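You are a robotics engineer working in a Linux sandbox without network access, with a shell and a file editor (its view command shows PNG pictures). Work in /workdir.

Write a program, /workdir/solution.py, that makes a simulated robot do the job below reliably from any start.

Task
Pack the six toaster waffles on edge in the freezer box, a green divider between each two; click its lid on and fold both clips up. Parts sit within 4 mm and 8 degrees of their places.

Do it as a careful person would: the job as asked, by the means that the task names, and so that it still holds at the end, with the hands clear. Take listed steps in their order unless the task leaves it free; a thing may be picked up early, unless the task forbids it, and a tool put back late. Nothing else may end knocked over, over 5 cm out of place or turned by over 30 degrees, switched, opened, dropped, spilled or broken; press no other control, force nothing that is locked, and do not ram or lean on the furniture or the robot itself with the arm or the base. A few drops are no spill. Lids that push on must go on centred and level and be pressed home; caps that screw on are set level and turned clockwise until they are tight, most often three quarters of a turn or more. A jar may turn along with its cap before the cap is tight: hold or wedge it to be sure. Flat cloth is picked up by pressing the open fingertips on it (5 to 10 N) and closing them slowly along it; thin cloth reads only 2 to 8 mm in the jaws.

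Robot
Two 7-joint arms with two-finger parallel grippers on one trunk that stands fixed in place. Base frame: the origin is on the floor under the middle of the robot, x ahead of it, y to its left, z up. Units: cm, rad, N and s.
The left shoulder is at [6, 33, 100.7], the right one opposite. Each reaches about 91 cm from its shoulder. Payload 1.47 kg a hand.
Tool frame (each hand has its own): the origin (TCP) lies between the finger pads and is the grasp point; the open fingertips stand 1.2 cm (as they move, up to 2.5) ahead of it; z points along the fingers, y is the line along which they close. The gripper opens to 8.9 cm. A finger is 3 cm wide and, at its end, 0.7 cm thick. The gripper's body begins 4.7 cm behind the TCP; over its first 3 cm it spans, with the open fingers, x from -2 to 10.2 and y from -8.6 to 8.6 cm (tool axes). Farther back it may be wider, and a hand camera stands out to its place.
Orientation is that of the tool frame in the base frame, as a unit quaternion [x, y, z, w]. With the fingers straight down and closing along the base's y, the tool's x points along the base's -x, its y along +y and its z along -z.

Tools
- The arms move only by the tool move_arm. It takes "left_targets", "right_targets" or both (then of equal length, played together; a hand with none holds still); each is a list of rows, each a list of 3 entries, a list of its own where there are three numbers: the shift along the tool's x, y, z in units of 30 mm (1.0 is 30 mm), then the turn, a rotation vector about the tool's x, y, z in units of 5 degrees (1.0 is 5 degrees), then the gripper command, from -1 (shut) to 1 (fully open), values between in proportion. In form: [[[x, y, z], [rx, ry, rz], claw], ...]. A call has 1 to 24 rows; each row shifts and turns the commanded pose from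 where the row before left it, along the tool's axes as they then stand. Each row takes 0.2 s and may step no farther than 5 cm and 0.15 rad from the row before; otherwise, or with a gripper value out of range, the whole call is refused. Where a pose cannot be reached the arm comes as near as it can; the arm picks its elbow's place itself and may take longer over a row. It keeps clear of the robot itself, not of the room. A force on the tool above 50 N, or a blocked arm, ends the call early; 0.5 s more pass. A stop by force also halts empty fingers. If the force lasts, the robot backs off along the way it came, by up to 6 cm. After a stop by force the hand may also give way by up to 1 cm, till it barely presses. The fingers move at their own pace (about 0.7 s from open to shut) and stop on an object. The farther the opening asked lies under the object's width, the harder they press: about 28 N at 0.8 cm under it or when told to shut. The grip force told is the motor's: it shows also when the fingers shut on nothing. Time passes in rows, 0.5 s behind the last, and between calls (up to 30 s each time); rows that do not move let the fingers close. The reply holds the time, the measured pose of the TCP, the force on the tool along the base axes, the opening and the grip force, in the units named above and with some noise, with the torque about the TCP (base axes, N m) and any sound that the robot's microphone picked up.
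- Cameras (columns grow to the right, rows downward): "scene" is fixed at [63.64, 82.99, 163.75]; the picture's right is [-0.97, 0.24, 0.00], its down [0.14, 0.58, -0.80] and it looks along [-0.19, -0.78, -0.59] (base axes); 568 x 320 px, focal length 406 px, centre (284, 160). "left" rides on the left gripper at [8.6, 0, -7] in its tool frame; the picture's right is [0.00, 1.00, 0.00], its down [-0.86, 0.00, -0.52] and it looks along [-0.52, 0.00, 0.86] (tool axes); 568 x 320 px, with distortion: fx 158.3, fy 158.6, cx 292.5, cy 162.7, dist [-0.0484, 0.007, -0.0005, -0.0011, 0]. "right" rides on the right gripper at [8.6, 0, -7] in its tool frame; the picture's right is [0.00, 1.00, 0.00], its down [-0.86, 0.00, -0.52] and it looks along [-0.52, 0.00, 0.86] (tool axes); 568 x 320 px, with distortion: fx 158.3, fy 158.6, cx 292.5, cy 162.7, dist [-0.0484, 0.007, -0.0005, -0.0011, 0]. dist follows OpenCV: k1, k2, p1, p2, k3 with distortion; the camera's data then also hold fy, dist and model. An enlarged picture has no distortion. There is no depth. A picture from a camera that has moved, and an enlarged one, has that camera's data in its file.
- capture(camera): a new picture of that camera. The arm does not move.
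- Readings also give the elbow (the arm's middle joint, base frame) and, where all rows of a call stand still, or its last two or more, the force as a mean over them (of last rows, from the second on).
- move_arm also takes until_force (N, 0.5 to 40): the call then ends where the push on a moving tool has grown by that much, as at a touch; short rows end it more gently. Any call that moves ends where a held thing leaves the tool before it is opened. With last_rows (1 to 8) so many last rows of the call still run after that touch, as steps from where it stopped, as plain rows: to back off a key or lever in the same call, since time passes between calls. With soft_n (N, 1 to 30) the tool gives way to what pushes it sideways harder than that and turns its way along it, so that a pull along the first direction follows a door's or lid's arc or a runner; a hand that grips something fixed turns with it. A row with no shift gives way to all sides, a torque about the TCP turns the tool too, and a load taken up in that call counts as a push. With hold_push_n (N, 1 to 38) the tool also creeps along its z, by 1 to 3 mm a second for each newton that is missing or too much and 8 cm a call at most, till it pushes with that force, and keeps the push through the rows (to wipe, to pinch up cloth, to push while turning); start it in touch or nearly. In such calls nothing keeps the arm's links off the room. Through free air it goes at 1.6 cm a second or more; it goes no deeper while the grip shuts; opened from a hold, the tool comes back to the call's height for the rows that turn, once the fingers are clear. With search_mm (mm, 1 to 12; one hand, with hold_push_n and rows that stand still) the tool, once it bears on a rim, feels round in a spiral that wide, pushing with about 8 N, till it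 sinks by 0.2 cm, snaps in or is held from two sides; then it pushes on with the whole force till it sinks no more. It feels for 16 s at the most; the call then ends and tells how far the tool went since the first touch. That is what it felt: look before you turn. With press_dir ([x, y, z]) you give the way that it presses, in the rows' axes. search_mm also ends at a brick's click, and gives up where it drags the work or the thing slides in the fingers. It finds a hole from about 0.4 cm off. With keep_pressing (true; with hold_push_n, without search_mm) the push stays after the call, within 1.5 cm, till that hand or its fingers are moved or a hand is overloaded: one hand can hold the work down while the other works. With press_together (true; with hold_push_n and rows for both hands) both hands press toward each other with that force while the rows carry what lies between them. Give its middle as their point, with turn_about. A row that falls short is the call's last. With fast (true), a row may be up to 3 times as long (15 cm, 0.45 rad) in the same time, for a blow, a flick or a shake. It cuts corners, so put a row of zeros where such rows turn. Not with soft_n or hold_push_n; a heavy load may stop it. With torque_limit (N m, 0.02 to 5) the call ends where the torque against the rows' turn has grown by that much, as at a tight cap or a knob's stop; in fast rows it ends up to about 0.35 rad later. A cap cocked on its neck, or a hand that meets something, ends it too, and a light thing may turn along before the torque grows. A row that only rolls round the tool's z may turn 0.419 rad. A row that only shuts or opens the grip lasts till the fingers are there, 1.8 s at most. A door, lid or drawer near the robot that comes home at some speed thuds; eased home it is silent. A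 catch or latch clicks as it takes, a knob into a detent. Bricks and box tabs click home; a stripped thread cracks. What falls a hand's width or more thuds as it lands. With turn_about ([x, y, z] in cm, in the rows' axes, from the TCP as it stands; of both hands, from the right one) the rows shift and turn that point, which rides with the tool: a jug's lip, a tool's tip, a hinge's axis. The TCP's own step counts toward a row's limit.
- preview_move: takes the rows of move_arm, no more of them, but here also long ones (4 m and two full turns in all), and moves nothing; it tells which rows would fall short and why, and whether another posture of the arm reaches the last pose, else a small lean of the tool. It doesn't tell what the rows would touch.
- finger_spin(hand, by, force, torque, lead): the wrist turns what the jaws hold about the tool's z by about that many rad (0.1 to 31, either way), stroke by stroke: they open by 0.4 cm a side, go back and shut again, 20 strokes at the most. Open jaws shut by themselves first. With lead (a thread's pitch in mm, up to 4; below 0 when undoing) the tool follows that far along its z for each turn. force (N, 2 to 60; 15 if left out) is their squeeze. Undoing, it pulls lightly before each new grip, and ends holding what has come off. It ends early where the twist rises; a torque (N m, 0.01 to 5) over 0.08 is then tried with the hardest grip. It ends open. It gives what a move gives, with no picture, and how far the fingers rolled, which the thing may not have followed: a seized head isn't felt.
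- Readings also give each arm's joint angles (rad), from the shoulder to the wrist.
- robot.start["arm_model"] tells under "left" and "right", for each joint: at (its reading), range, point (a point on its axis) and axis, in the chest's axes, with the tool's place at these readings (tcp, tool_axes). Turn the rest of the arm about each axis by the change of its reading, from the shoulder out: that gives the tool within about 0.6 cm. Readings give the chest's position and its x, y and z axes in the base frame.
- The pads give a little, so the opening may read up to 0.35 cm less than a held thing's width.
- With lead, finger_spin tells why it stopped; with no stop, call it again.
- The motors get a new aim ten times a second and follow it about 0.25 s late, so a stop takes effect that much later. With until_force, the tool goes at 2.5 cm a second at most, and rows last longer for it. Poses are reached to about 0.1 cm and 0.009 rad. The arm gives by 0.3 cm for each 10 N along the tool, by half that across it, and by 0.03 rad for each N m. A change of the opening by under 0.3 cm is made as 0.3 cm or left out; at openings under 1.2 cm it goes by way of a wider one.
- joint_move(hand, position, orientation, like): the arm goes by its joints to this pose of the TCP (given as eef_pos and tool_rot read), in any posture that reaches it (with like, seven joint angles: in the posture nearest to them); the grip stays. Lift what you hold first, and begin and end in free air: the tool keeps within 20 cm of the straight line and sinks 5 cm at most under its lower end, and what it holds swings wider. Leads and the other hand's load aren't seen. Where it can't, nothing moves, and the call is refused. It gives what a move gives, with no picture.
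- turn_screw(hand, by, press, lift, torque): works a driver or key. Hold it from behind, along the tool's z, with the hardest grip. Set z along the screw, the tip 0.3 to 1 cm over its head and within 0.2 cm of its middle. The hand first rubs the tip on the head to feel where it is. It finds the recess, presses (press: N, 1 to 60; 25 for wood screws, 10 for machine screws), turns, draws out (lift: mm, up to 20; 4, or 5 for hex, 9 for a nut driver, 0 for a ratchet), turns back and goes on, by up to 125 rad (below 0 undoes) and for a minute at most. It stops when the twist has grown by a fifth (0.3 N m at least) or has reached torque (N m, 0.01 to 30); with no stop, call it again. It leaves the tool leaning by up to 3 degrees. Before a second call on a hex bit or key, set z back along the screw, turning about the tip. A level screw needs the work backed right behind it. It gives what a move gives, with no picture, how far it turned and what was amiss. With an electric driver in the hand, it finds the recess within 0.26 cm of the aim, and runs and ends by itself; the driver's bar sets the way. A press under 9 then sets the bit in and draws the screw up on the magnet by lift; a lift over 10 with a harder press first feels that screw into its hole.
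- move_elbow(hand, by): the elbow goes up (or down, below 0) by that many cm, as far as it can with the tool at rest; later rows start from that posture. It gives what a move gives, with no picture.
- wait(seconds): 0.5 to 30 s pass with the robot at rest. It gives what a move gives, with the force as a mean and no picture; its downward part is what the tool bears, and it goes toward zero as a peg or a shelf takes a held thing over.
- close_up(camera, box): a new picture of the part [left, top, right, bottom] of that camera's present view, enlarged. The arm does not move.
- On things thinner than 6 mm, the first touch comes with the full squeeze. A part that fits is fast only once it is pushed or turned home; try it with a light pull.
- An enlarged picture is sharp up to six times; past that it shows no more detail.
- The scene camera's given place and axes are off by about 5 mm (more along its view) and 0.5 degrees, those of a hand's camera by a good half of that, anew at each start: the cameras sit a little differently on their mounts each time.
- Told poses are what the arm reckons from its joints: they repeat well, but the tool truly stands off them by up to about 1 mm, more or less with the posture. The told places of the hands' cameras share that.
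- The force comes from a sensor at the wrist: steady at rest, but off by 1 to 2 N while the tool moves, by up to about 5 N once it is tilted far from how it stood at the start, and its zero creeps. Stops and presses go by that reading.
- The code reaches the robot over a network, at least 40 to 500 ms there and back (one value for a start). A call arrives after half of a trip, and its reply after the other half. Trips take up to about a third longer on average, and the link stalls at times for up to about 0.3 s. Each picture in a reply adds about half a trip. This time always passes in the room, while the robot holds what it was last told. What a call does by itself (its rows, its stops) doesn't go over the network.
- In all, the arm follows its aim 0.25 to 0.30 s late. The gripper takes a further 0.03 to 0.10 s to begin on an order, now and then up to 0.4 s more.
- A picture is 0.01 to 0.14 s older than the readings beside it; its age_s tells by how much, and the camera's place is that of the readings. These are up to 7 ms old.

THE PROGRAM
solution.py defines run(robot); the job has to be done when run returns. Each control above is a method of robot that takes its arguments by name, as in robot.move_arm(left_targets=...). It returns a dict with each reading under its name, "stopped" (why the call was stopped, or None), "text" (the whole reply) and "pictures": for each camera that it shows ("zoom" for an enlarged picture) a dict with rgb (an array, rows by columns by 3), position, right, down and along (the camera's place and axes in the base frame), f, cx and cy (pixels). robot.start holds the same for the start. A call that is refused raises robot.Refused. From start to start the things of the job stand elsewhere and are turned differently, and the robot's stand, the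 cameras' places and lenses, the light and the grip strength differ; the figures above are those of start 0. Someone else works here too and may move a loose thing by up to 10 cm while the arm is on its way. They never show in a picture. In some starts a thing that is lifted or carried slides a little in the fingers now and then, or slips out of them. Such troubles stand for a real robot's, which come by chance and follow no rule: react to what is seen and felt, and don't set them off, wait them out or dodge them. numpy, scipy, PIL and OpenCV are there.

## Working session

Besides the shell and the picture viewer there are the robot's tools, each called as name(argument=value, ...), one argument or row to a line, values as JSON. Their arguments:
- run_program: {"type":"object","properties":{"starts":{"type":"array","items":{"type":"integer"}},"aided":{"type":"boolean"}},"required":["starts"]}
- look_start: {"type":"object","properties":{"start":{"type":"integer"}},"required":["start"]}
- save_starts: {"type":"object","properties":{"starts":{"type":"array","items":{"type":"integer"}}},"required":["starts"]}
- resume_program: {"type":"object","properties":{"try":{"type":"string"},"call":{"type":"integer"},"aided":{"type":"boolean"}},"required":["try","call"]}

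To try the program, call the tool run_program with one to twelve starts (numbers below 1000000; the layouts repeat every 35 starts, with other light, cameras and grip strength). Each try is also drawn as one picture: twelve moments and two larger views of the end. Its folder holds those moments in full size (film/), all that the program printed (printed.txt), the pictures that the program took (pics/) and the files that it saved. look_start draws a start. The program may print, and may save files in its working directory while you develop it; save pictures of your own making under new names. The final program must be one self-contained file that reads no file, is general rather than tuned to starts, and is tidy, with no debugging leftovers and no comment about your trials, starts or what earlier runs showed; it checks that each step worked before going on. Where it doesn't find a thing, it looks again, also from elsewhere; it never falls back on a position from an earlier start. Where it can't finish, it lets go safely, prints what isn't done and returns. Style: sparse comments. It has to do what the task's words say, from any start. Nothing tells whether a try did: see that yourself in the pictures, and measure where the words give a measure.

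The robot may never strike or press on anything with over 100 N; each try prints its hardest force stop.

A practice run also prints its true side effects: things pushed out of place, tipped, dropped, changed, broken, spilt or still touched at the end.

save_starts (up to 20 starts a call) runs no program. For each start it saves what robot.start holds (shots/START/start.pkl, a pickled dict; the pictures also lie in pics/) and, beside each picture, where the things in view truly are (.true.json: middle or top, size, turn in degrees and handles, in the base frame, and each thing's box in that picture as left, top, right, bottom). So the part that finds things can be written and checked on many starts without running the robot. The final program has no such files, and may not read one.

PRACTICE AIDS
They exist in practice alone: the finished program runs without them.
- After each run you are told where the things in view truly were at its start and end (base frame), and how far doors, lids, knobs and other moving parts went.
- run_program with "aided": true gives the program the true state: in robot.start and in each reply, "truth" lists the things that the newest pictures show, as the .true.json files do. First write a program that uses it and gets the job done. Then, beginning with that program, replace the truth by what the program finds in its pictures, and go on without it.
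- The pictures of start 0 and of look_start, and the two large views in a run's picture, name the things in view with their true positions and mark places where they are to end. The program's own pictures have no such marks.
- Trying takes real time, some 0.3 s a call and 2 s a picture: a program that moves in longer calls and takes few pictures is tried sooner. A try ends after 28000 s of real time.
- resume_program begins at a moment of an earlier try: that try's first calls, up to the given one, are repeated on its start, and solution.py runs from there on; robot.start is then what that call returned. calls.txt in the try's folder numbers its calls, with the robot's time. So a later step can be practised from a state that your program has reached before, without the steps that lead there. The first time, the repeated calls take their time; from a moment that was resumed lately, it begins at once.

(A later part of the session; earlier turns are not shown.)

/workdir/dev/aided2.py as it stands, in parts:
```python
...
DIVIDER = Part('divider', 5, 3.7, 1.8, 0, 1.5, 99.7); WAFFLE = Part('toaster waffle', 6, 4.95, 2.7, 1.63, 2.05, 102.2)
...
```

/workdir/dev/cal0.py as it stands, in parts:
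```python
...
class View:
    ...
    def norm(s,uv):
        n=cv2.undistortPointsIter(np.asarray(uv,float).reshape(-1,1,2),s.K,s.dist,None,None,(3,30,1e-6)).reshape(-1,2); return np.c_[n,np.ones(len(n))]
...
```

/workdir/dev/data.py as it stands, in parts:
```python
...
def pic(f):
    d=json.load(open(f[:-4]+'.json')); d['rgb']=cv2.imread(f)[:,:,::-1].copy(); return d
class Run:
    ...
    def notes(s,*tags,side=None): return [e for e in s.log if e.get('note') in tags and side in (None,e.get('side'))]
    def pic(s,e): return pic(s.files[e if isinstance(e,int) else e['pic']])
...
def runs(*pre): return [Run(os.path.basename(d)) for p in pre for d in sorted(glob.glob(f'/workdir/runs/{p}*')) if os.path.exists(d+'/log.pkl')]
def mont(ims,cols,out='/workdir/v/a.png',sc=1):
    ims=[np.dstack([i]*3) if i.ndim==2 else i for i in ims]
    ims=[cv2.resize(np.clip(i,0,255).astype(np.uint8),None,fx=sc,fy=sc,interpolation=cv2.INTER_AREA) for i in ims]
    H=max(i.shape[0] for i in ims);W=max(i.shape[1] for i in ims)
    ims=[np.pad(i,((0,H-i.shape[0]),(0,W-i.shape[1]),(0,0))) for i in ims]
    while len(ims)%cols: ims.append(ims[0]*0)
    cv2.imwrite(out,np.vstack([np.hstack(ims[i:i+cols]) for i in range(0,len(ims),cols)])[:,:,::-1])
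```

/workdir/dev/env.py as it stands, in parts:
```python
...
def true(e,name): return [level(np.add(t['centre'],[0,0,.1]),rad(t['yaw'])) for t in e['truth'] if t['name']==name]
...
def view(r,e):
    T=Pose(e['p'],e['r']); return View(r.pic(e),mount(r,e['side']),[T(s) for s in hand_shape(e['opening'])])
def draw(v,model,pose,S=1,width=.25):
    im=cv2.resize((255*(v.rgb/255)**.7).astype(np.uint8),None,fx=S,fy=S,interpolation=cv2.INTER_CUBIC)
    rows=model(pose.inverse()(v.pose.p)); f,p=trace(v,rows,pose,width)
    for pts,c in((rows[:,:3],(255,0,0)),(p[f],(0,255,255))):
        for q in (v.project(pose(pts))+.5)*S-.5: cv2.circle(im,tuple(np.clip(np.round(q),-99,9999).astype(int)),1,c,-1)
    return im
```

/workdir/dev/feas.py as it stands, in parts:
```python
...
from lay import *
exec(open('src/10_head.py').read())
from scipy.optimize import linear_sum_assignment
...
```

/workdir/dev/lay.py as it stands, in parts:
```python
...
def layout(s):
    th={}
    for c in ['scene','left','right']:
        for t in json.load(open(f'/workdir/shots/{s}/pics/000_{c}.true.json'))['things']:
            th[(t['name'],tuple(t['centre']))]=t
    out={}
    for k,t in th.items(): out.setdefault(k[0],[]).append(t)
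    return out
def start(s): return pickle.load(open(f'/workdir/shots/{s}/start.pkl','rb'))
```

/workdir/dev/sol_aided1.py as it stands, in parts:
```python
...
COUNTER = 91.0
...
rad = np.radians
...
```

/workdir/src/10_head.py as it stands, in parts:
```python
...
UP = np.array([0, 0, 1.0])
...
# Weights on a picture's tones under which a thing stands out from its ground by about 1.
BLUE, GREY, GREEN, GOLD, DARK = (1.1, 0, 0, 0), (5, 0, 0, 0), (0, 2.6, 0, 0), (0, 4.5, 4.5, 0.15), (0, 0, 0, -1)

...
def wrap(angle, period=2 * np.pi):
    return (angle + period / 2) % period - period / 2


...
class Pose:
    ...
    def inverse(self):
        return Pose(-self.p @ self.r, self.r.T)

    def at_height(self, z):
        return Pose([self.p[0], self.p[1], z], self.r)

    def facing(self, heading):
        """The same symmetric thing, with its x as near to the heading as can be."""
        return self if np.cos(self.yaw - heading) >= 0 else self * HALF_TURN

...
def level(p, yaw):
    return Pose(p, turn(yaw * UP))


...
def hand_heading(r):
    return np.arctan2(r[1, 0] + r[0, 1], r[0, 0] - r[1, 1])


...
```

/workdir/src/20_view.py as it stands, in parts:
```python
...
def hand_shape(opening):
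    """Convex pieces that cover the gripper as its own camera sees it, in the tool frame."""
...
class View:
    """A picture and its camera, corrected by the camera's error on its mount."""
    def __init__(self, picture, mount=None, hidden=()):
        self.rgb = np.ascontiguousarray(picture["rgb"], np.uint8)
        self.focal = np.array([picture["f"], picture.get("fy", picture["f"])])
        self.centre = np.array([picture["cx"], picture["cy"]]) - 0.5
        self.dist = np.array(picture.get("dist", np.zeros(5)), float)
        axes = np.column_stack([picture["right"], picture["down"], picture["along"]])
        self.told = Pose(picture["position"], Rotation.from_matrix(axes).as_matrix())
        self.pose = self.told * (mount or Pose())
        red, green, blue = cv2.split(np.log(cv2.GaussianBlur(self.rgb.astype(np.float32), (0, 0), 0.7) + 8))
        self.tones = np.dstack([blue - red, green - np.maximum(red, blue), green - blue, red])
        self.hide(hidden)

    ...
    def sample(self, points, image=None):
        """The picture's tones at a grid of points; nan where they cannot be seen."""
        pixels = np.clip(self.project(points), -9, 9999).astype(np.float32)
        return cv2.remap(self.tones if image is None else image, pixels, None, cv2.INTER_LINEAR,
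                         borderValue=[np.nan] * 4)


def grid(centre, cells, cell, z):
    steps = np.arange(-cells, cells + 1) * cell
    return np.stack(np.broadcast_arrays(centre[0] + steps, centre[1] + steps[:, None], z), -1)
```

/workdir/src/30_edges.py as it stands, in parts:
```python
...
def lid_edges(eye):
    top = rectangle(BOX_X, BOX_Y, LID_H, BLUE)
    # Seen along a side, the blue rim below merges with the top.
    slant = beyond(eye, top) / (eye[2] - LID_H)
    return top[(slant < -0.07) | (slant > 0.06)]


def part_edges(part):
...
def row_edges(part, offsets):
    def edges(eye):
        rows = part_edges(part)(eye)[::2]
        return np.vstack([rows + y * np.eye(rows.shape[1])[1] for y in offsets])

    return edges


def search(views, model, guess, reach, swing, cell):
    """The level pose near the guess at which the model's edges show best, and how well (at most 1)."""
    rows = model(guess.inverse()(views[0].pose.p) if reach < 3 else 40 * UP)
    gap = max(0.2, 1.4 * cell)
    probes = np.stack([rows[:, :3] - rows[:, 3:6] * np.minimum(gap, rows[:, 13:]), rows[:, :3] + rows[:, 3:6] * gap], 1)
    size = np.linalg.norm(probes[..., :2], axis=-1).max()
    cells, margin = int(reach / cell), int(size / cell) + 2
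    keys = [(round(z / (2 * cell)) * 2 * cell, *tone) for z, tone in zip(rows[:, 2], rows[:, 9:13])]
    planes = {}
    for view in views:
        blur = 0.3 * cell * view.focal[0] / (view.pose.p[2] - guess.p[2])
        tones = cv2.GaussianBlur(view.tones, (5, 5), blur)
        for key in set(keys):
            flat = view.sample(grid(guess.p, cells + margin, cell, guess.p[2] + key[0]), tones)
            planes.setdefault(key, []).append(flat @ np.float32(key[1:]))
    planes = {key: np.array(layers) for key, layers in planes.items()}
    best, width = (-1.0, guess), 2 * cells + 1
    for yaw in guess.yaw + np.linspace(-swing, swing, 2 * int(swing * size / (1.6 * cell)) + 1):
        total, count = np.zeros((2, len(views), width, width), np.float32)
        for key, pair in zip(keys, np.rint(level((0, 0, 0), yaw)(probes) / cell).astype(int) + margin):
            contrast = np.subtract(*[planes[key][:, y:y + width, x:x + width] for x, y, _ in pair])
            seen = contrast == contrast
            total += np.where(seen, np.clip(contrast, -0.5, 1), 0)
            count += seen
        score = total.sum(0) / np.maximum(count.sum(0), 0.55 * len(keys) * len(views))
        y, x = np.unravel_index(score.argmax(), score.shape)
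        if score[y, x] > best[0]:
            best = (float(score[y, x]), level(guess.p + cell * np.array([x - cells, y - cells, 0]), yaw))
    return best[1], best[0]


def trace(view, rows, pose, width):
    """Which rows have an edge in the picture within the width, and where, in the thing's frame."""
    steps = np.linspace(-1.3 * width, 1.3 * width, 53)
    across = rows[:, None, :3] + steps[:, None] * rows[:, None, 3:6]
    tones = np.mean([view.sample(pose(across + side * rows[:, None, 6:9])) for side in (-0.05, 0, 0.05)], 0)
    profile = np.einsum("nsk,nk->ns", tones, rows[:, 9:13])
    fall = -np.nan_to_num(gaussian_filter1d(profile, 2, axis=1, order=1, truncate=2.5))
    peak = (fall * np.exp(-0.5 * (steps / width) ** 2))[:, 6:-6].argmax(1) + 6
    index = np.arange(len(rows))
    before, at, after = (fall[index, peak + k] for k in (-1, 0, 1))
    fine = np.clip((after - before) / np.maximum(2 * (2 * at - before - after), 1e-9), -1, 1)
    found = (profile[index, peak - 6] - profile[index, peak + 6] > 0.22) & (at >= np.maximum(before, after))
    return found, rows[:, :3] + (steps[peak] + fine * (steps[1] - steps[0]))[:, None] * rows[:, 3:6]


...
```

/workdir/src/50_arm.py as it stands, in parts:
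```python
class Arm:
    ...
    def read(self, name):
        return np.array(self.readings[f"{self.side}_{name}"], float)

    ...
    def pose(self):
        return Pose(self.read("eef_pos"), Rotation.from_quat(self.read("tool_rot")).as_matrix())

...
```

View /workdir/v/a.png

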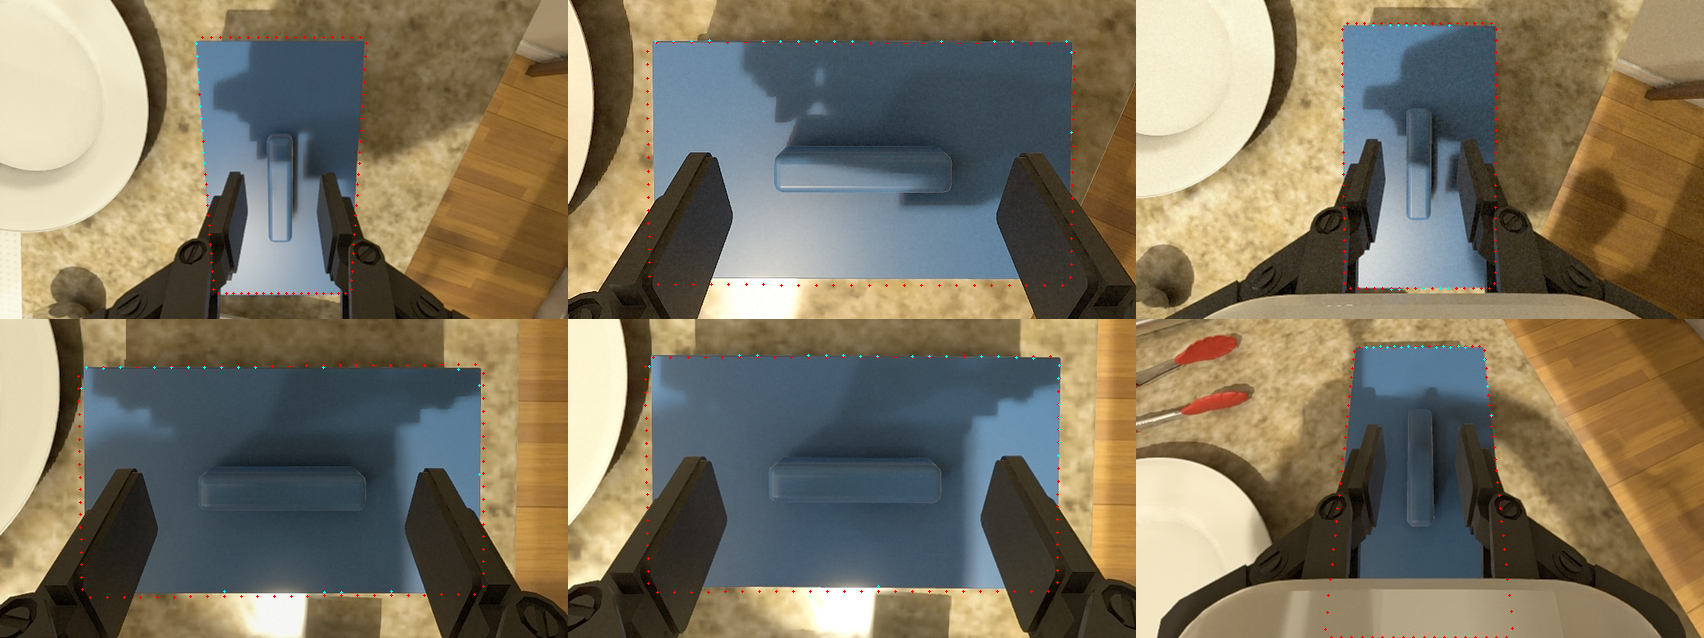

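```bash
cd /workdir && cat > dev/t_lid.py <<'E'
exec(open('/workdir/dev/env.py').read())
ims=[]
for tag in ('pick lid','pick lid zoom','held lid','lid on'):
  A=[]
  for r in runs('015','016'):
    for e in r.notes(tag):
        v=view(r,e); T=true(e,'freezer box lid')[0]; T=T.at_height(T.p[2]-3.55).facing(hand_heading(e['r']))
        rows=lid_edges(T.inverse()(v.pose.p)); fo,p=trace(v,rows,T,.6); d=((p-rows[:,:3])*rows[:,3:6]).sum(1)
        G=[(rows[:,3]>.5),(rows[:,3]<-.5),(rows[:,4]>.5),(rows[:,4]<-.5)]
        o=[np.median(d[fo&m]) if (fo&m).any() else np.nan for m in G]; A.append([(o[0]+o[1])/2,(o[2]+o[3])/2])
        if tag=='held lid' and len(ims)<6: ims.append(draw(v,lid_edges,T,width=.5))
  print(tag,np.nanmean(A,0),np.nanstd(A,0))
print([t for t in e['truth'] if 'freezer' in t['name']])
for r in runs('015_start0','015_start32','016_start148'):
    ims.append(r.pic(r.notes('clip')[-1])['rgb'])
for r in runs('015_start0','015_start32','016_start197'):
    ims.append(r.pic(r.notes('overview full')[-1])['rgb'])
mont(ims,3)
E
rm v/a.png; python dev/t_lid.py
```

```text
pick lid [-0.07 -0.08] [0.05 0.08]
pick lid zoom [-0.06 -0.08] [0.04 0.06]
held lid [-0.08 -0.17] [0.04 0.08]
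lid on [-0.08 -0.14] [0.04 0.12]
[{'name': 'freezer box', 'centre': [66.1, -17.0, 94.3], 'size': [11.0, 19.2, 6.6], 'yaw': -51.0, 'tilt': 0, 'foot_top_z': [91.0, 97.6]}, {'name': 'freezer box lid', 'centre': [66.1, -17.0, 100.7], 'size': [11.6, 19.8, 7.1], 'yaw': 129.0, 'tilt': 0, 'foot_top_z': [97.1, 104.2]}]
```

View /workdir/v/a.png

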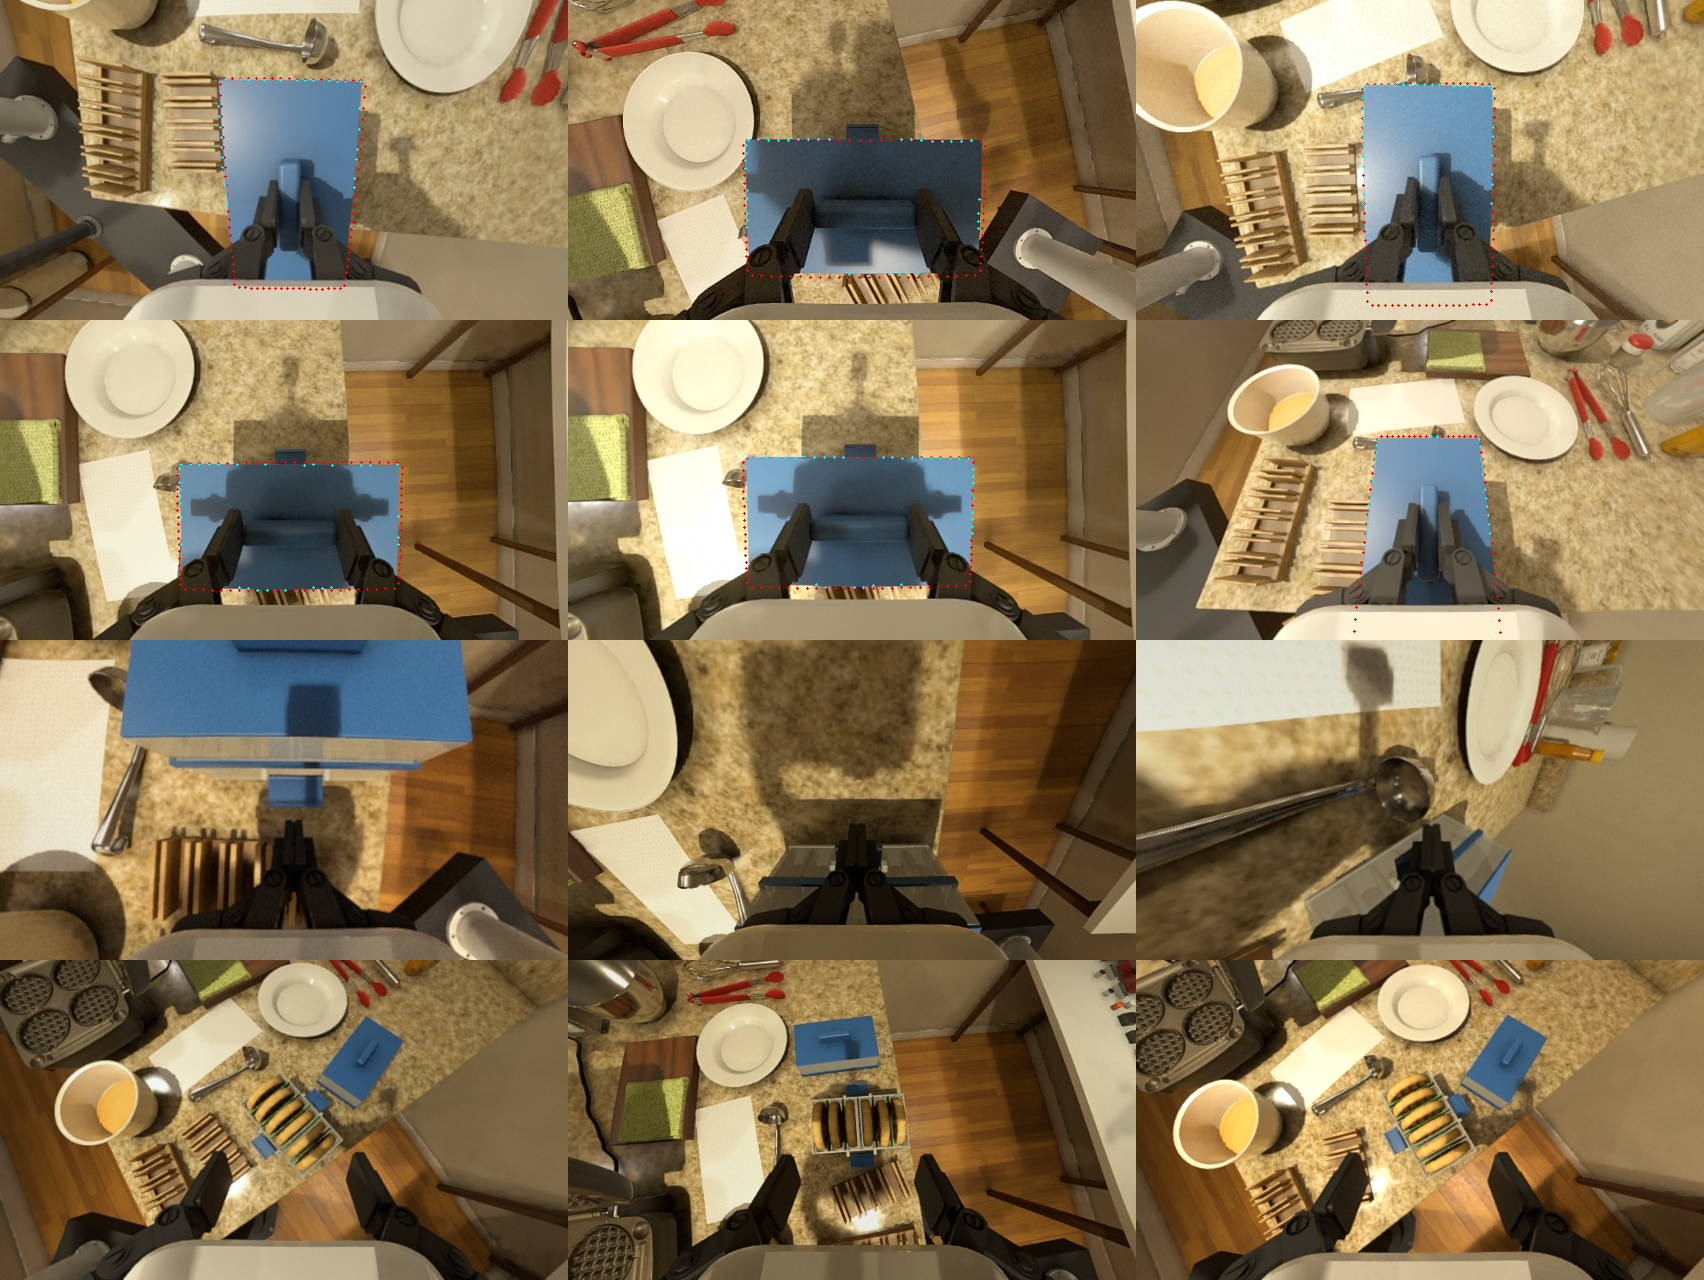

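```bash
cd /workdir && sed -i 's/top = rectangle(BOX_X, BOX_Y, LID_H, BLUE)/top = rectangle(BOX_X - 0.06, BOX_Y - 0.08, LID_H, BLUE)/' src/30_edges.py && cat dev/lay.py && cat > dev/t_glob.py <<'E'
exec(open('/workdir/dev/env.py').read())
def offs(p): return [p.spacing*(k-(p.count-1)/2) for k in range(p.count)]
def truths(L):
    def g(n):
        T=[t for t in L if t['name']==n]; return level([*np.mean([t['centre'] for t in T],0)[:2],COUNTER],rad(T[0]['yaw'])) if T else None
    return [g(n) for n in ('freezer box','freezer box lid','divider','toaster waffle')]
MODELS=[(box_edges,0),(lid_edges,0),(row_edges(DIVIDER,offs(DIVIDER)),DIVIDER.stand),(row_edges(WAFFLE,offs(WAFFLE)),WAFFLE.stand)]
if __name__=='__main__':
  for r in runs('015','016'):
    e=r.notes('overview')[0]; V=[view(r,x) for x in [e]+r.notes('calib',side=e['side'])][:int(sys.argv[1])]; s=r.name[4:].ljust(9); t=time.time()
    for (model,z),T in zip(MODELS,truths(e['truth'])):
        f,sc=search(V,model,level([55,e['p'][1]*.5,COUNTER+z],0),42,np.pi/2,.4); d=T.inverse()*f
        s+=' | %5.1f %5.1f %4.0f %.2f'%(*d.p[:2],np.degrees(wrap(d.yaw,np.pi)),sc)
    print(s,'%.1fs'%(time.time()-t))
E
python dev/t_glob.py 1; python dev/t_glob.py 5
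```

```text
import json,pickle,numpy as np
def layout(s):
    th={}
    for c in ['scene','left','right']:
        for t in json.load(open(f'/workdir/shots/{s}/pics/000_{c}.true.json'))['things']:
            th[(t['name'],tuple(t['centre']))]=t
    out={}
    for k,t in th.items(): out.setdefault(k[0],[]).append(t)
    return out
def start(s): return pickle.load(open(f'/workdir/shots/{s}/start.pkl','rb'))
start0    |  -0.2  -0.2    1 0.70 |  -0.1  -0.5   -1 0.97 |  -0.0  -0.4   -2 0.51 |   1.2  -0.9    1 0.44 2.3s
start1    |   0.6   0.4   -1 0.70 |  -0.8  -0.1   -1 0.92 |   0.2  -0.1   -1 0.48 |   0.3  -0.0   -0 0.54 2.3s
start12   |  -0.2  -0.0   -1 0.74 |  -0.2  -0.2   -1 0.95 |   0.3  -0.5   -0 0.49 |  13.9  -0.9   -6 0.51 2.3s
start32   |  -0.0   0.2   -0 0.71 |   0.5   0.2   -1 0.95 |   0.2  -0.1    1 0.63 |  12.9  -1.5   13 0.74 2.3s
start102  |   0.0  -0.2   -0 0.70 |   0.1   0.2   -1 0.96 |  -0.3  -0.3    1 0.61 |  13.3  -1.5   13 0.75 2.1s
start107  |  -0.0   0.3   -2 0.66 |  -0.0   0.1    0 0.98 |   0.3  -3.6    1 0.45 |   0.4  -3.9    3 0.54 2.4s
start148  |  -0.1   0.4    0 0.66 |   0.3   0.5    0 0.94 |   0.2  -0.1   -0 0.44 |  18.4   3.3  -18 0.46 2.5s
start197  |   0.0   0.2   -0 0.70 |  -0.3   0.3    0 0.97 |   0.1  -0.2    3 0.55 |   0.3  -0.2    2 0.47 2.5s
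start229  |  -0.0  -0.1   -1 0.66 |   0.0  -0.0    0 0.91 |   0.0  -3.4   -2 0.47 |  12.7  -6.6   -3 0.57 2.4s
start250  |   0.1  -0.1   -0 0.68 |   0.1   0.3   -1 0.99 |  -0.2  -0.4    0 0.49 |   5.1  -0.8  -12 0.50 2.2s
start286  |   0.1  -0.2    1 0.71 |   0.6  -0.3   -1 0.94 |   0.1  -0.1   -1 0.49 |   0.6  -3.6    0 0.72 2.4s
start324  |   0.0   0.1    1 0.70 |  -0.2  -0.3    2 0.96 |  -0.2  -0.2    1 0.46 |  15.7   1.7    6 0.45 2.3s
start360  |  -0.0   0.1    2 0.78 |  -0.1   0.3    0 0.98 |  -0.1  -0.2    1 0.46 |  11.6  -2.2  -27 0.39 2.3s
start409  |  -0.1  -0.2    1 0.75 |   0.5  -0.1    0 0.95 |   0.1  -0.4    2 0.42 |   1.1  -0.3    5 0.50 2.4s
start0    |  -0.2  -0.2    1 0.67 |   0.3  -0.3   -1 0.85 |  -0.3  -0.1   -2 0.43 |   0.3  -0.1    1 0.46 11.6s
start1    |   0.3   0.0   -1 0.69 |  -0.4   0.0   -1 0.65 |   0.2  -0.1   -1 0.43 |   0.3  -0.0   -0 0.57 11.6s
start12   |  -0.2  -0.0   -1 0.69 |  -0.2  -0.2   -1 0.69 |  -0.0  -0.3   -0 0.39 |  13.9   2.7   -6 0.31 11.7s
start32   |   0.0  -0.2   -0 0.67 |   0.5   0.2   -1 0.96 |   0.2  -0.1    1 0.48 |   0.6  -0.1    3 0.65 12.0s
start102  |   0.0  -0.2   -0 0.69 |   0.1   0.2   -1 0.96 |  -0.1   3.4    1 0.48 |   0.2  -0.1    0 0.55 11.4s
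start107  |  -0.3   0.0   -2 0.67 |  -0.0   0.1    0 0.78 |  -0.0   0.1    1 0.42 |  -0.0  -0.2   -0 0.50 11.4s
start148  |   0.2   0.1    0 0.59 |   0.4  -0.1    0 0.68 |  -0.2   0.1   -0 0.41 |   0.7  -0.1    1 0.38 11.3s
start197  |   0.0   0.2   -0 0.60 |  -0.3   0.3    0 0.69 |   0.1  -0.2    3 0.48 |  -0.0   0.0    2 0.46 11.1s
start229  |  -0.0  -0.1   -1 0.56 |   0.5   0.2    0 0.78 |  -0.3   0.0    2 0.44 |  -0.1   0.1   -0 0.41 10.2s
start250  |   0.1  -0.1   -0 0.63 |   0.1   0.3   -1 0.86 |   0.1  -0.2    0 0.44 |   0.4   0.0   -3 0.46 10.5s
start286  |   0.1  -0.2    1 0.68 |   0.6  -0.3   -1 0.66 |   0.1  -0.1   -1 0.47 |   0.2   0.0   -3 0.54 12.4s
start324  |   0.0   0.1    1 0.70 |   0.0  -0.6    2 0.81 |   0.1   0.0    1 0.40 |   0.6  -0.4   -1 0.46 11.8s
start360  |  -0.0   0.1    2 0.69 |  -0.3   0.0    0 0.85 |   0.2   0.1    1 0.42 |   0.7   0.0   -4 0.38 11.6s
start409  |  -0.1  -0.2    1 0.72 |   0.5  -0.1    0 0.68 |  -0.2  -0.2    2 0.39 |   0.2  -0.2    2 0.39 12.2s
```

```bash
cd /workdir && cat > dev/t_carve.py <<'E'
exec(open('/workdir/dev/t_glob.py').read().split("if __name__")[0]); warnings.simplefilter('ignore')
ims=[]
for r in runs('015_start12','015_start32','016_start148','016_start360'):
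    e=r.notes('overview')[0]; V=[view(r,x) for x in [e]+r.notes('calib',side=e['side'])]; c=truths(e['truth'])[2].p
    for z,w,lo,hi in ((98.8,GREEN,-1,1),(100.3,GOLD,.5,2.8)):
        L=np.array([v.sample(grid(c,140,.2,z))@np.float32(w) for v in V])
        for f in (np.nanmin,np.nanmedian,np.nanmean): ims.append(np.nan_to_num((f(L,0)-lo)/(hi-lo)*255))
    ims+= [cv2.resize(v.rgb,(281,158)) for v in V]+[np.zeros((5,5))]
mont(ims,6)
E
rm v/a.png; python dev/t_carve.py; python - <<'E'
import cv2,numpy as np
im=cv2.imread('/workdir/v/a.png'); cv2.imwrite('/workdir/v/a.png',im[im.max((1,2))>0])
E
```

```text
(no output)
```

View /workdir/v/a.png

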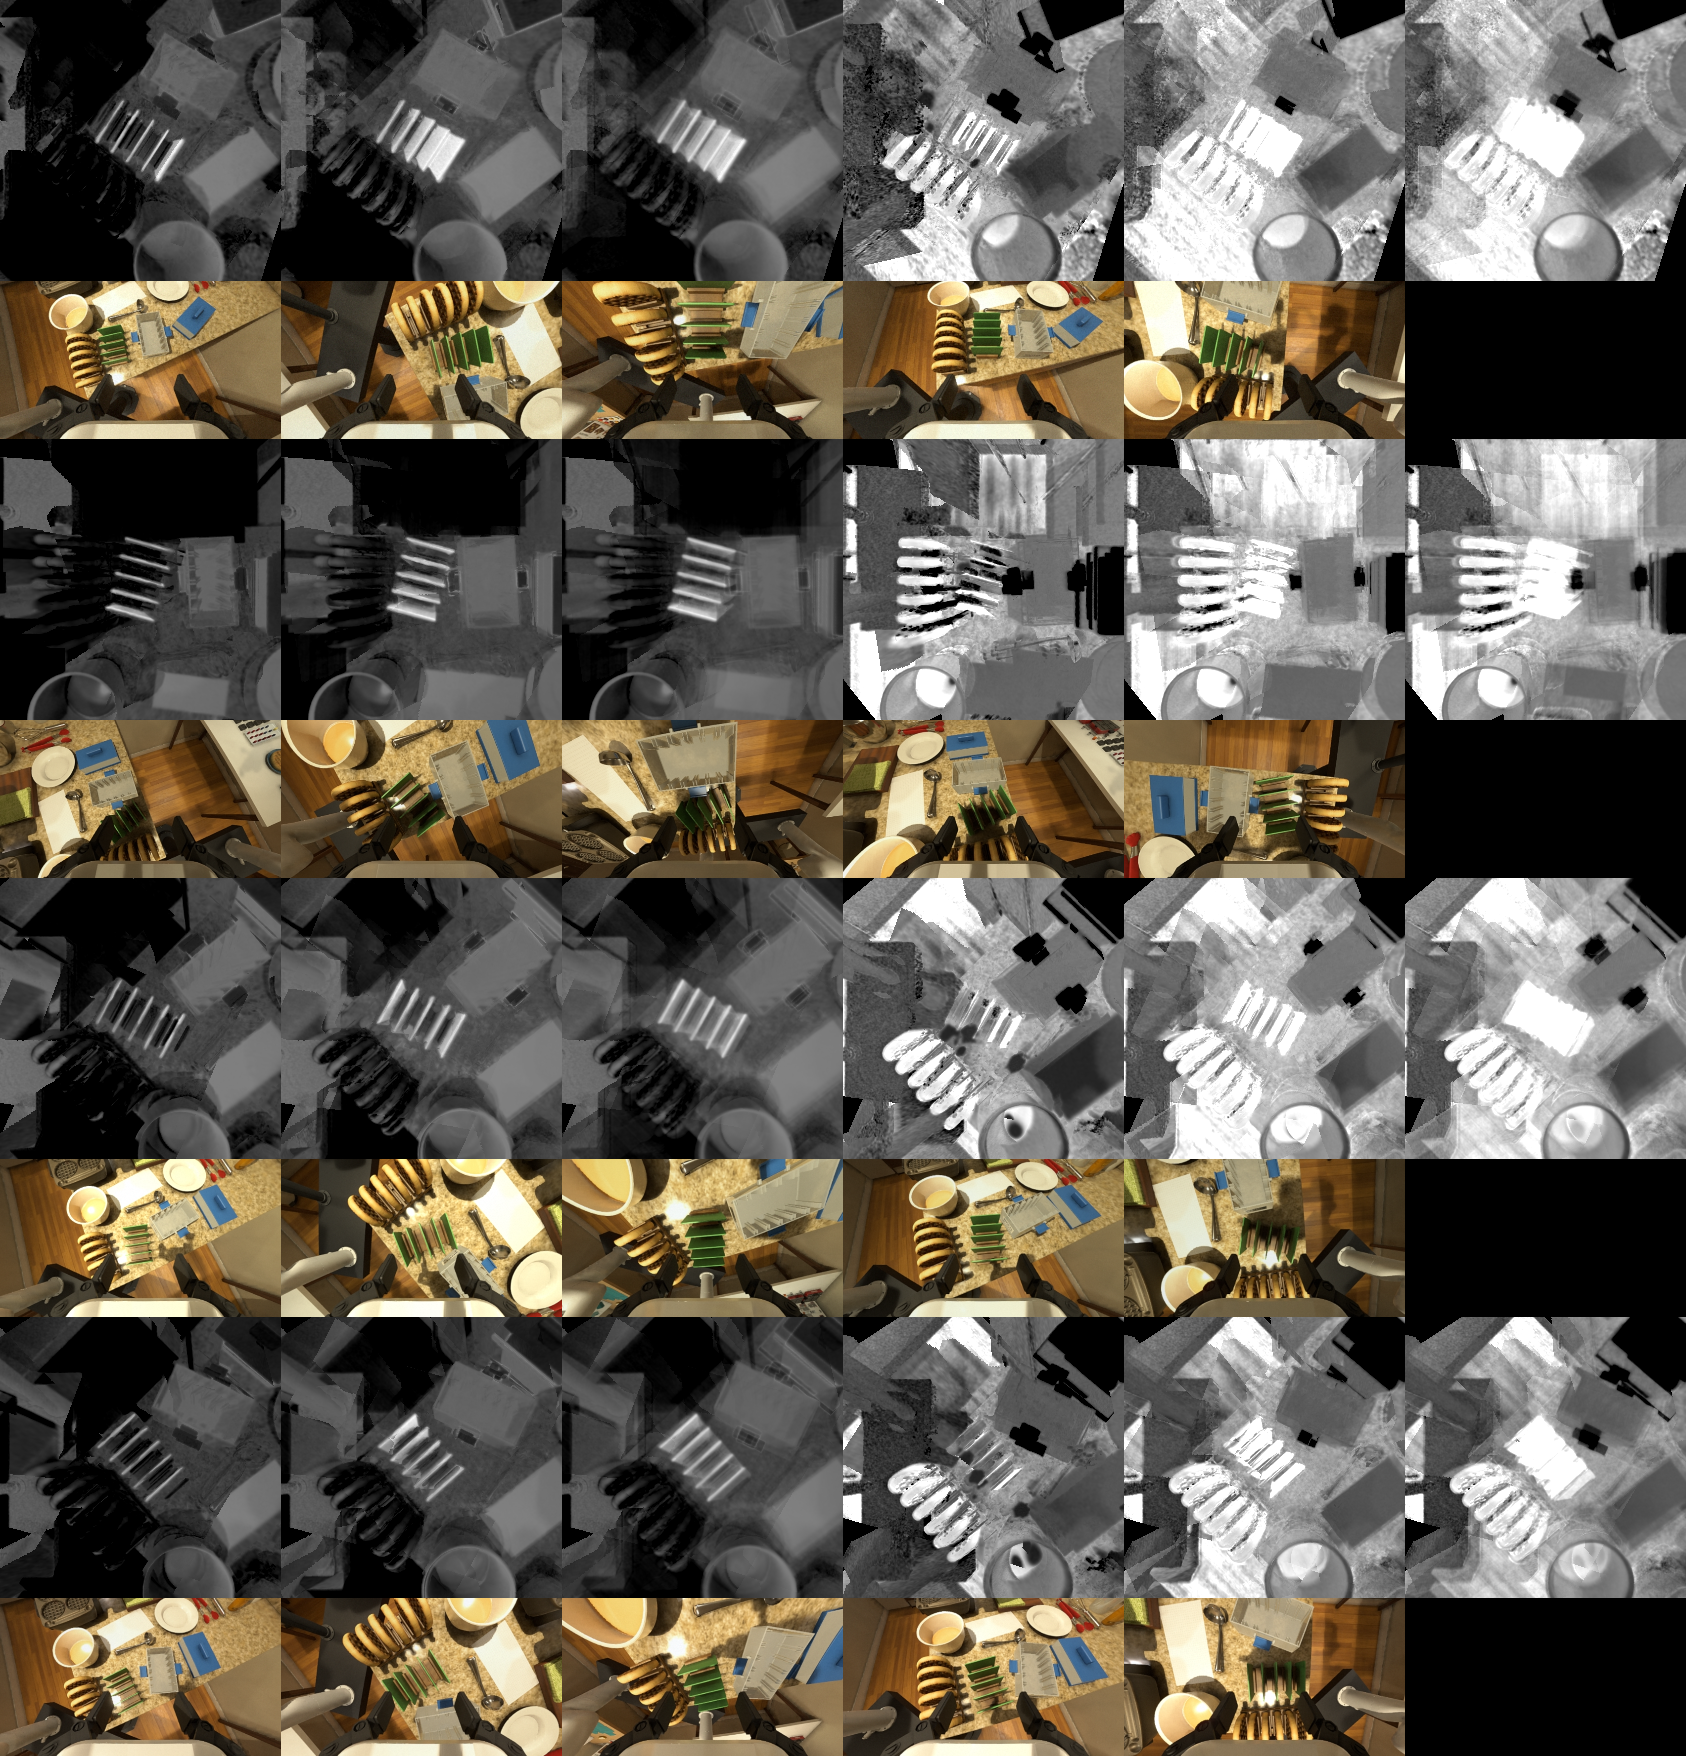

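```bash
cd /workdir && python - <<'E'
s=open('src/10_head.py').read()
s=s.replace("(0, 4.5, 4.5, 0.15)","(0, 0, 4.5, 0.15)")
open('src/10_head.py','w').write(s)
s=open('src/20_view.py').read()
s=s.replace("""        self.tones = np.dstack([blue - red, green - np.maximum(red, blue), green - blue, red])
""","""        gold = 2 * green - red - blue - 2.5 * np.maximum(green - red + 0.08, 0)
        self.tones = np.dstack([blue - red, green - np.maximum(red, blue), np.maximum(gold, 0), red])
""")
open('src/20_view.py','w').write(s)
s=open('src/30_edges.py').read()
a=s.index("def search("); b=s.index("def trace(")
s=s[:a]+'''def search(views, model, guess, reach, swing, cell):
    """The level pose near the guess at which the model's edges show best, and how well (at most 1)."""
    rows = model(guess.inverse()(views[0].pose.p) if len(views) == 1 and reach < 5 else 40 * UP)
    gap = max(0.2, 1.4 * cell)
    probes = np.stack([rows[:, :3] - rows[:, 3:6] * np.minimum(gap, rows[:, 13:]), rows[:, :3] + rows[:, 3:6] * gap], 1)
    size = np.linalg.norm(probes[..., :2], axis=-1).max()
    cells, margin = int(reach / cell), int(size / cell) + 2
    keys = [(round(z / (2 * cell)) * 2 * cell, *tone) for z, tone in zip(rows[:, 2], rows[:, 9:13])]
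    tones = [cv2.GaussianBlur(view.tones, (5, 5), 0.3 * cell * view.focal[0] / np.linalg.norm(view.pose.p - guess.p))
             for view in views]
    planes = {}
    for key in set(keys):
        points = grid(guess.p, cells + margin, cell, guess.p[2] + key[0])
        layers = [view.sample(points, tone) @ np.float32(key[1:]) for view, tone in zip(views, tones)]
        planes[key] = np.ma.masked_invalid(layers).mean(0).filled(np.nan).astype(np.float32)
    best, width = (-1.0, guess), 2 * cells + 1
    for yaw in guess.yaw + np.linspace(-swing, swing, 2 * int(np.ceil(swing * size / (1.6 * cell))) + 1):
        total, count = np.zeros((2, width, width), np.float32)
        for key, pair in zip(keys, np.rint(level((0, 0, 0), yaw)(probes) / cell).astype(int) + margin):
            contrast = np.subtract(*[planes[key][y:y + width, x:x + width] for x, y, _ in pair])
            seen = contrast == contrast
            total += np.where(seen, np.clip(contrast, -0.5, 1), 0)
            count += seen
        score = total / np.maximum(count, 0.55 * len(keys))
        y, x = np.unravel_index(score.argmax(), score.shape)
        if score[y, x] > best[0]:
            best = (float(score[y, x]), level(guess.p + cell * np.array([x - cells, y - cells, 0]), yaw))
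    return best[1], best[0]


'''+s[b:]
open('src/30_edges.py','w').write(s)
E
python dev/t_glob.py 5; cat > dev/t_scene.py <<'E'
exec(open('/workdir/dev/t_glob.py').read().split("if __name__")[0]); import lay
for s in range(35):
    st=lay.start(s); L=sum(lay.layout(s).values(),[]); V=[View(st['pictures']['scene'])]
    for h in('left','right'):
        T=Pose(st[h+'_eef_pos'],Rotation.from_quat(st[h+'_tool_rot']).as_matrix()); V.append(View(st['pictures'][h],None,[T(x) for x in hand_shape(8.9)]))
    o='%2d'%s
    for W in (V[:1],V):
      for (model,z),T in list(zip(MODELS,truths(L)))[:2]:
        if T is None: o+=' | none'; continue
        f,sc=search(W,model,level([60,0,COUNTER+z],0),60,np.pi/2,.6); d=T.inverse()*f
        o+=' | %4.1f %3.0f %.2f'%(np.hypot(*d.p[:2]),np.degrees(wrap(d.yaw,np.pi)),sc)
    print(o)
E
python dev/t_scene.py
```

```text
start0    |  -0.2  -0.2   -1 0.69 |   0.3  -0.3    0 0.97 |  -0.3  -0.1   -0 0.46 |  -0.3  -0.1   -1 0.54 2.9s
start1    |   0.3   0.0    1 0.72 |  -0.4   0.0   -0 0.92 |   0.2  -0.1    1 0.45 |   0.3  -0.0   -2 0.65 2.9s
start12   |  -0.2  -0.0    1 0.69 |  -0.2  -0.2   -0 0.96 |  -0.0  -0.3   -2 0.40 |  -8.6 -36.0   46 0.29 3.1s
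start32   |   0.0  -0.2   -0 0.72 |   0.5   0.2   -1 0.99 |  -0.2   0.1    1 0.51 |   0.6  -0.1    3 0.69 3.2s
start102  |   0.0  -0.2   -0 0.74 |   0.1   0.2   -1 0.99 |   0.2  -0.0    1 0.51 |   0.6  -0.1    3 0.61 3.1s
start107  |   0.3   0.0    0 0.72 |  -0.0   0.1   -1 0.97 |  -0.0   0.1   -1 0.45 |  -0.0  -0.2   -2 0.54 3.0s
start148  |   4.3  21.3   82 0.58 |   0.1   0.2    2 0.91 |  -0.2   0.1   -2 0.41 |   0.7  -0.1   -7 0.39 2.9s
start197  |   0.0   0.2   -2 0.62 |  -0.3   0.3    1 0.92 |   0.1  -0.2    1 0.50 |  -0.0   0.0    0 0.50 2.8s
start229  |  -0.0  -0.1   -2 0.58 |   0.4  -0.1   -1 0.95 |  -0.3   0.0    0 0.45 |   0.2   0.4   -2 0.56 2.8s
start250  |   0.1  -0.1    1 0.58 |   0.1   0.3    0 0.99 |   0.1  -0.2    2 0.42 |   0.4   0.0   -4 0.51 2.6s
start286  |   0.1  -0.2   -1 0.73 |   0.6  -0.3   -0 0.93 |   0.1  -0.1    1 0.52 |   0.2   0.0   -1 0.59 2.7s
start324  |   0.0   0.1   -0 0.69 |   0.0  -0.6    0 0.99 |   0.1   0.0   -1 0.45 |   0.3  -0.1   -6 0.57 2.8s
start360  |  -0.0   0.1    1 0.67 |  -0.3   0.0   -1 0.96 |   0.2   0.1   -1 0.43 |   0.1   0.1   -2 0.48 2.8s
start409  |  -0.1  -0.2   -0 0.73 |   0.5  -0.1    1 0.92 |  -0.2  -0.2    0 0.47 |   0.2  -0.2    0 0.45 2.8s
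 0 | 19.2 -74 0.59 |  1.8   2 0.89 | 19.5 -74 0.52 |  1.2   2 0.64
 1 |  0.3   1 0.49 |  0.9  -2 0.63 |  0.3   1 0.50 |  0.2  -2 0.63
 2 | 20.6  68 0.57 |  1.6   1 0.93 | 21.1  68 0.54 |  1.0   1 0.89
 3 |  1.1  -2 0.70 |  1.3   2 0.97 |  0.6  -2 0.53 |  1.3   2 0.79
 4 | 16.2 -11 0.66 |  0.8   2 0.98 | 15.7 -11 0.64 |  0.4   2 0.88
 5 |  2.0  -2 0.72 |  2.0   1 0.97 | 16.4   7 0.61 |  1.1   1 0.75
 6 | 23.8   9 0.59 |  0.4   3 0.88 | 23.8   9 0.50 |  0.4   3 0.64
 7 | 18.9  39 0.59 |  0.5  -2 0.94 | 18.4  39 0.57 |  0.4  -2 0.89
 8 |  1.8  -0 0.65 |  2.0  -0 0.99 | 19.9  85 0.57 |  1.7  -0 0.87
 9 |  1.7  -2 0.66 |  1.8   4 0.94 | 18.0 -69 0.52 |  1.2  -1 0.80
10 |  0.7   2 0.65 |  0.2  -2 0.96 |  0.1   2 0.56 |  0.2  -2 0.86
11 | 22.9  84 0.60 |  0.4  -0 0.91 | 22.9  84 0.57 |  0.4  -0 0.90
12 |  0.6   1 0.68 |  0.8  -2 0.97 |  0.6   1 0.57 |  0.8  -2 0.88
13 | 28.0  64 0.60 |  0.6   2 0.80 | 28.0  64 0.54 |  0.1   2 0.77
14 |  0.5  -1 0.53 |  0.4   1 0.89 | 23.7 -37 0.51 |  0.4   1 0.85
15 | 16.1  13 0.66 |  1.3  -2 0.93 | 15.6   8 0.59 |  1.1  -2 0.83
16 | 14.6 -16 0.65 |  0.9   2 0.98 | 14.6 -16 0.59 |  0.9   2 0.89
17 |  1.4   0 0.57 |  1.4   0 0.55 | 22.3  58 0.48 |  0.8   0 0.63
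18 |  0.7   0 0.74 |  0.8  -1 0.88 | 13.9   5 0.52 |  0.9  -1 0.81
19 |  1.1   1 0.53 |  0.5  -1 0.53 | 76.0  51 0.46 |  0.2  -1 0.64
20 | 19.5  19 0.51 |  0.2   3 0.50 | 14.4   5 0.45 |  0.6   3 0.61
21 |  0.7  -1 0.48 | 74.6  16 0.48 |  0.7  -1 0.44 |  0.7   2 0.64
22 | 19.7 -69 0.61 |  0.9  -1 0.82 | 19.3 -78 0.44 |  0.3  -1 0.71
23 |  0.6   1 0.75 |  0.5   2 0.98 |  0.4   1 0.64 |  0.1   2 0.96
24 |  0.7   1 0.60 |  0.6  -1 0.97 | 26.1  24 0.55 |  0.6  -1 0.89
25 |  0.8   2 0.66 |  0.8   1 0.98 |  0.4   2 0.57 |  0.8   1 0.95
26 |  1.0   2 0.60 |  1.1  -0 0.96 | 21.4  74 0.54 |  0.5  -0 0.83
27 | 25.7  25 0.61 |  0.7   3 0.89 | 24.5  25 0.60 |  0.5   3 0.82
28 |  0.3  -2 0.58 |  0.5  -2 0.57 |  0.3  -2 0.57 |  0.1  -2 0.70
29 | 23.6  63 0.55 |  0.3  -0 0.74 | 23.6  63 0.53 |  0.3  -0 0.71
30 | 29.0  90 0.58 |  0.2   2 0.73 | 29.0  90 0.51 |  0.2  -3 0.75
31 | 27.5  85 0.59 |  1.1  -2 0.87 | 27.5  85 0.61 |  1.1   3 0.86
32 | 23.5   3 0.63 |  0.6  -1 0.78 | 22.8   3 0.60 |  0.6  -1 0.71
33 |  0.4  -0 0.62 |  0.8   2 0.99 | 15.4  18 0.71 |  0.3  -2 0.94
34 |  0.4   0 0.65 |  0.7   2 0.88 | 25.2  50 0.54 |  0.2   2 0.88
```

```bash
cd /workdir
cat > dev/t_hand.py <<'E'
exec(open('/workdir/dev/env.py').read())
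FLAT=np.array([1,1,0,0,0,.2])
for part,name in ((DIVIDER,'divider'),(WAFFLE,'toaster waffle')):
  A=[]; model=part_edges(part)
  for r in runs('015','016'):
    out=[]
    for e in r.notes('pick '+name,'place '+name):
        v=view(r,e); tool=Pose(e['p'],e['r']); T=min(true(e,name),key=lambda t:np.linalg.norm(t.p-tool([0,0,4]))).facing(hand_heading(tool.r))
        if 'pick' in e['note']: ep=(T.inverse()*fit(v,model,T,FLAT)[0]).p; continue
        if np.linalg.norm(T.p-tool.p)>7: 
            print('empty hand',search([v],model,level(tool([0,0,2.45])-[0,0,1.1],hand_heading(tool.r)),.6,0,.15)[1]); continue
        B=true(e,'freezer box')[0].at_height(COUNTER).facing(T.yaw); eb=(B.inverse()*fit(v,box_edges,B,FLAT)[0]).p
        f,sh=fit(v,model,T,np.array([1,1,0,0,0,0])); eh=(T.inverse()*f).p; sc=search([v],model,T,.6,0,.15)[1]
        ky=(T.inverse()(tool.p))[1]
        out.append([ep[0]-eb[0],eh[0]-eb[0],ky-eb[1],eh[1]-eb[1],sh,sc])
    out=np.array(out); A+=list(out); print(r.name[4:].ljust(9),out.mean(0),out.std(0)[:4],out.min(0)[4:])
  print('pick-box x, hand-box x, tool-box y, hand-box y',np.mean(A,0),np.std(A,0))
E
python dev/t_hand.py; cat runs/01[56]*/log.txt | grep -o 'STOP .*' | sed 's/[0-9.]\+/N/g' | sort | uniq -c
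```

```text
start0    [-0.08 -0.05  0.21  0.07  0.72  0.41] [0.06 0.04 0.03 0.03] [0.6  0.38]
start1    [-0.05 -0.02 -0.03  0.06  0.85  0.44] [0.03 0.03 0.04 0.02] [0.8 0.4]
start12   [-0.06 -0.07  0.04 -0.02  0.81  0.49] [0.02 0.02 0.1  0.06] [0.72 0.41]
start32   [ 0.04  0.02 -0.01 -0.01  0.75  0.39] [0.06 0.04 0.04 0.04] [0.67 0.35]
start102  [-0.04 -0.03 -0.02 -0.    0.91  0.41] [0.05 0.05 0.03 0.01] [0.87 0.34]
start107  [-0.06 -0.02  0.06 -0.05  0.77  0.42] [0.14 0.01 0.06 0.02] [0.67 0.38]
start148  [-0.05  0.07  0.06  0.02  0.85  0.41] [0.04 0.03 0.06 0.02] [0.8  0.39]
start197  [-0.09 -0.06  0.1   0.04  0.83  0.45] [0.13 0.04 0.09 0.09] [0.73 0.38]
start229  [-0.06  0.06  0.08 -0.    0.54  0.39] [0.04 0.19 0.05 0.06] [0.38 0.33]
start250  [-0.04 -0.01  0.13  0.09  0.82  0.44] [0.07 0.05 0.08 0.08] [0.72 0.41]
start286  [-0.14 -0.06 -0.01  0.02  0.81  0.42] [0.05 0.06 0.06 0.04] [0.53 0.39]
start324  [-0.01 -0.04  0.02  0.02  0.69  0.38] [0.08 0.1  0.04 0.03] [0.53 0.35]
start360  [-0.06  0.06  0.04 -0.05  0.65  0.41] [0.03 0.18 0.05 0.05] [0.4  0.38]
start409  [-0.03 -0.03  0.07 -0.01  0.67  0.44] [0.06 0.02 0.04 0.02] [0.5  0.38]
pick-box x, hand-box x, tool-box y, hand-box y [-0.05 -0.01  0.05  0.01  0.76  0.42] [0.08 0.09 0.09 0.06 0.14 0.05]
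start0    [ 0.03 -0.12  0.14  0.04  0.74  0.45] [0.05 0.02 0.04 0.06] [0.62 0.39]
start1    [-0.13 -0.11 -0.05  0.03  0.94  0.62] [0.04 0.05 0.04 0.04] [0.83 0.61]
start12   [-0.05 -0.11  0.01  0.    0.78  0.62] [0.03 0.05 0.04 0.04] [0.38 0.51]
start32   [ 0.09 -0.    0.02  0.01  0.87  0.56] [0.04 0.02 0.04 0.05] [0.75 0.45]
start102  [-0.02 -0.08  0.02  0.03  0.87  0.57] [0.03 0.02 0.04 0.03] [0.78 0.46]
start107  [-0.   -0.12  0.07 -0.03  0.86  0.57] [0.02 0.03 0.04 0.04] [0.72 0.53]
start148  [-0.12 -0.03  0.13  0.03  0.9   0.61] [0.03 0.04 0.05 0.04] [0.78 0.56]
start197  [-0.05 -0.12  0.07  0.02  0.81  0.59] [0.06 0.02 0.07 0.04] [0.67 0.51]
start229  [-0.12 -0.16  0.07  0.01  0.88  0.58] [0.02 0.03 0.04 0.08] [0.59 0.56]
start250  [-0.07 -0.12  0.06  0.01  0.86  0.62] [0.07 0.02 0.05 0.05] [0.61 0.6 ]
start286  [-0.17 -0.17  0.01  0.05  0.88  0.53] [0.09 0.02 0.04 0.03] [0.72 0.51]
start324  [ 0.01 -0.1  -0.02  0.    0.9   0.55] [0.05 0.04 0.03 0.05] [0.67 0.53]
start360  [-0.08 -0.14 -0.03 -0.11  0.79  0.55] [0.08 0.02 0.04 0.04] [0.67 0.49]
start409  [ 0.06 -0.09  0.03 -0.03  0.81  0.58] [0.02 0.09 0.05 0.06] [0.52 0.53]
pick-box x, hand-box x, tool-box y, hand-box y [-0.04 -0.1   0.04  0.    0.85  0.57] [0.09 0.06 0.07 0.06 0.13 0.07]
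      5 STOP in row N (left hand): the force on the tool changed by as much as was asked; the commanded pose now li
     14 STOP in row N (right hand): the force on the tool changed by as much as was asked; the commanded pose now l
      2 STOP in row N (right hand): the held thing left the tool; the commanded pose is now the measured one
```

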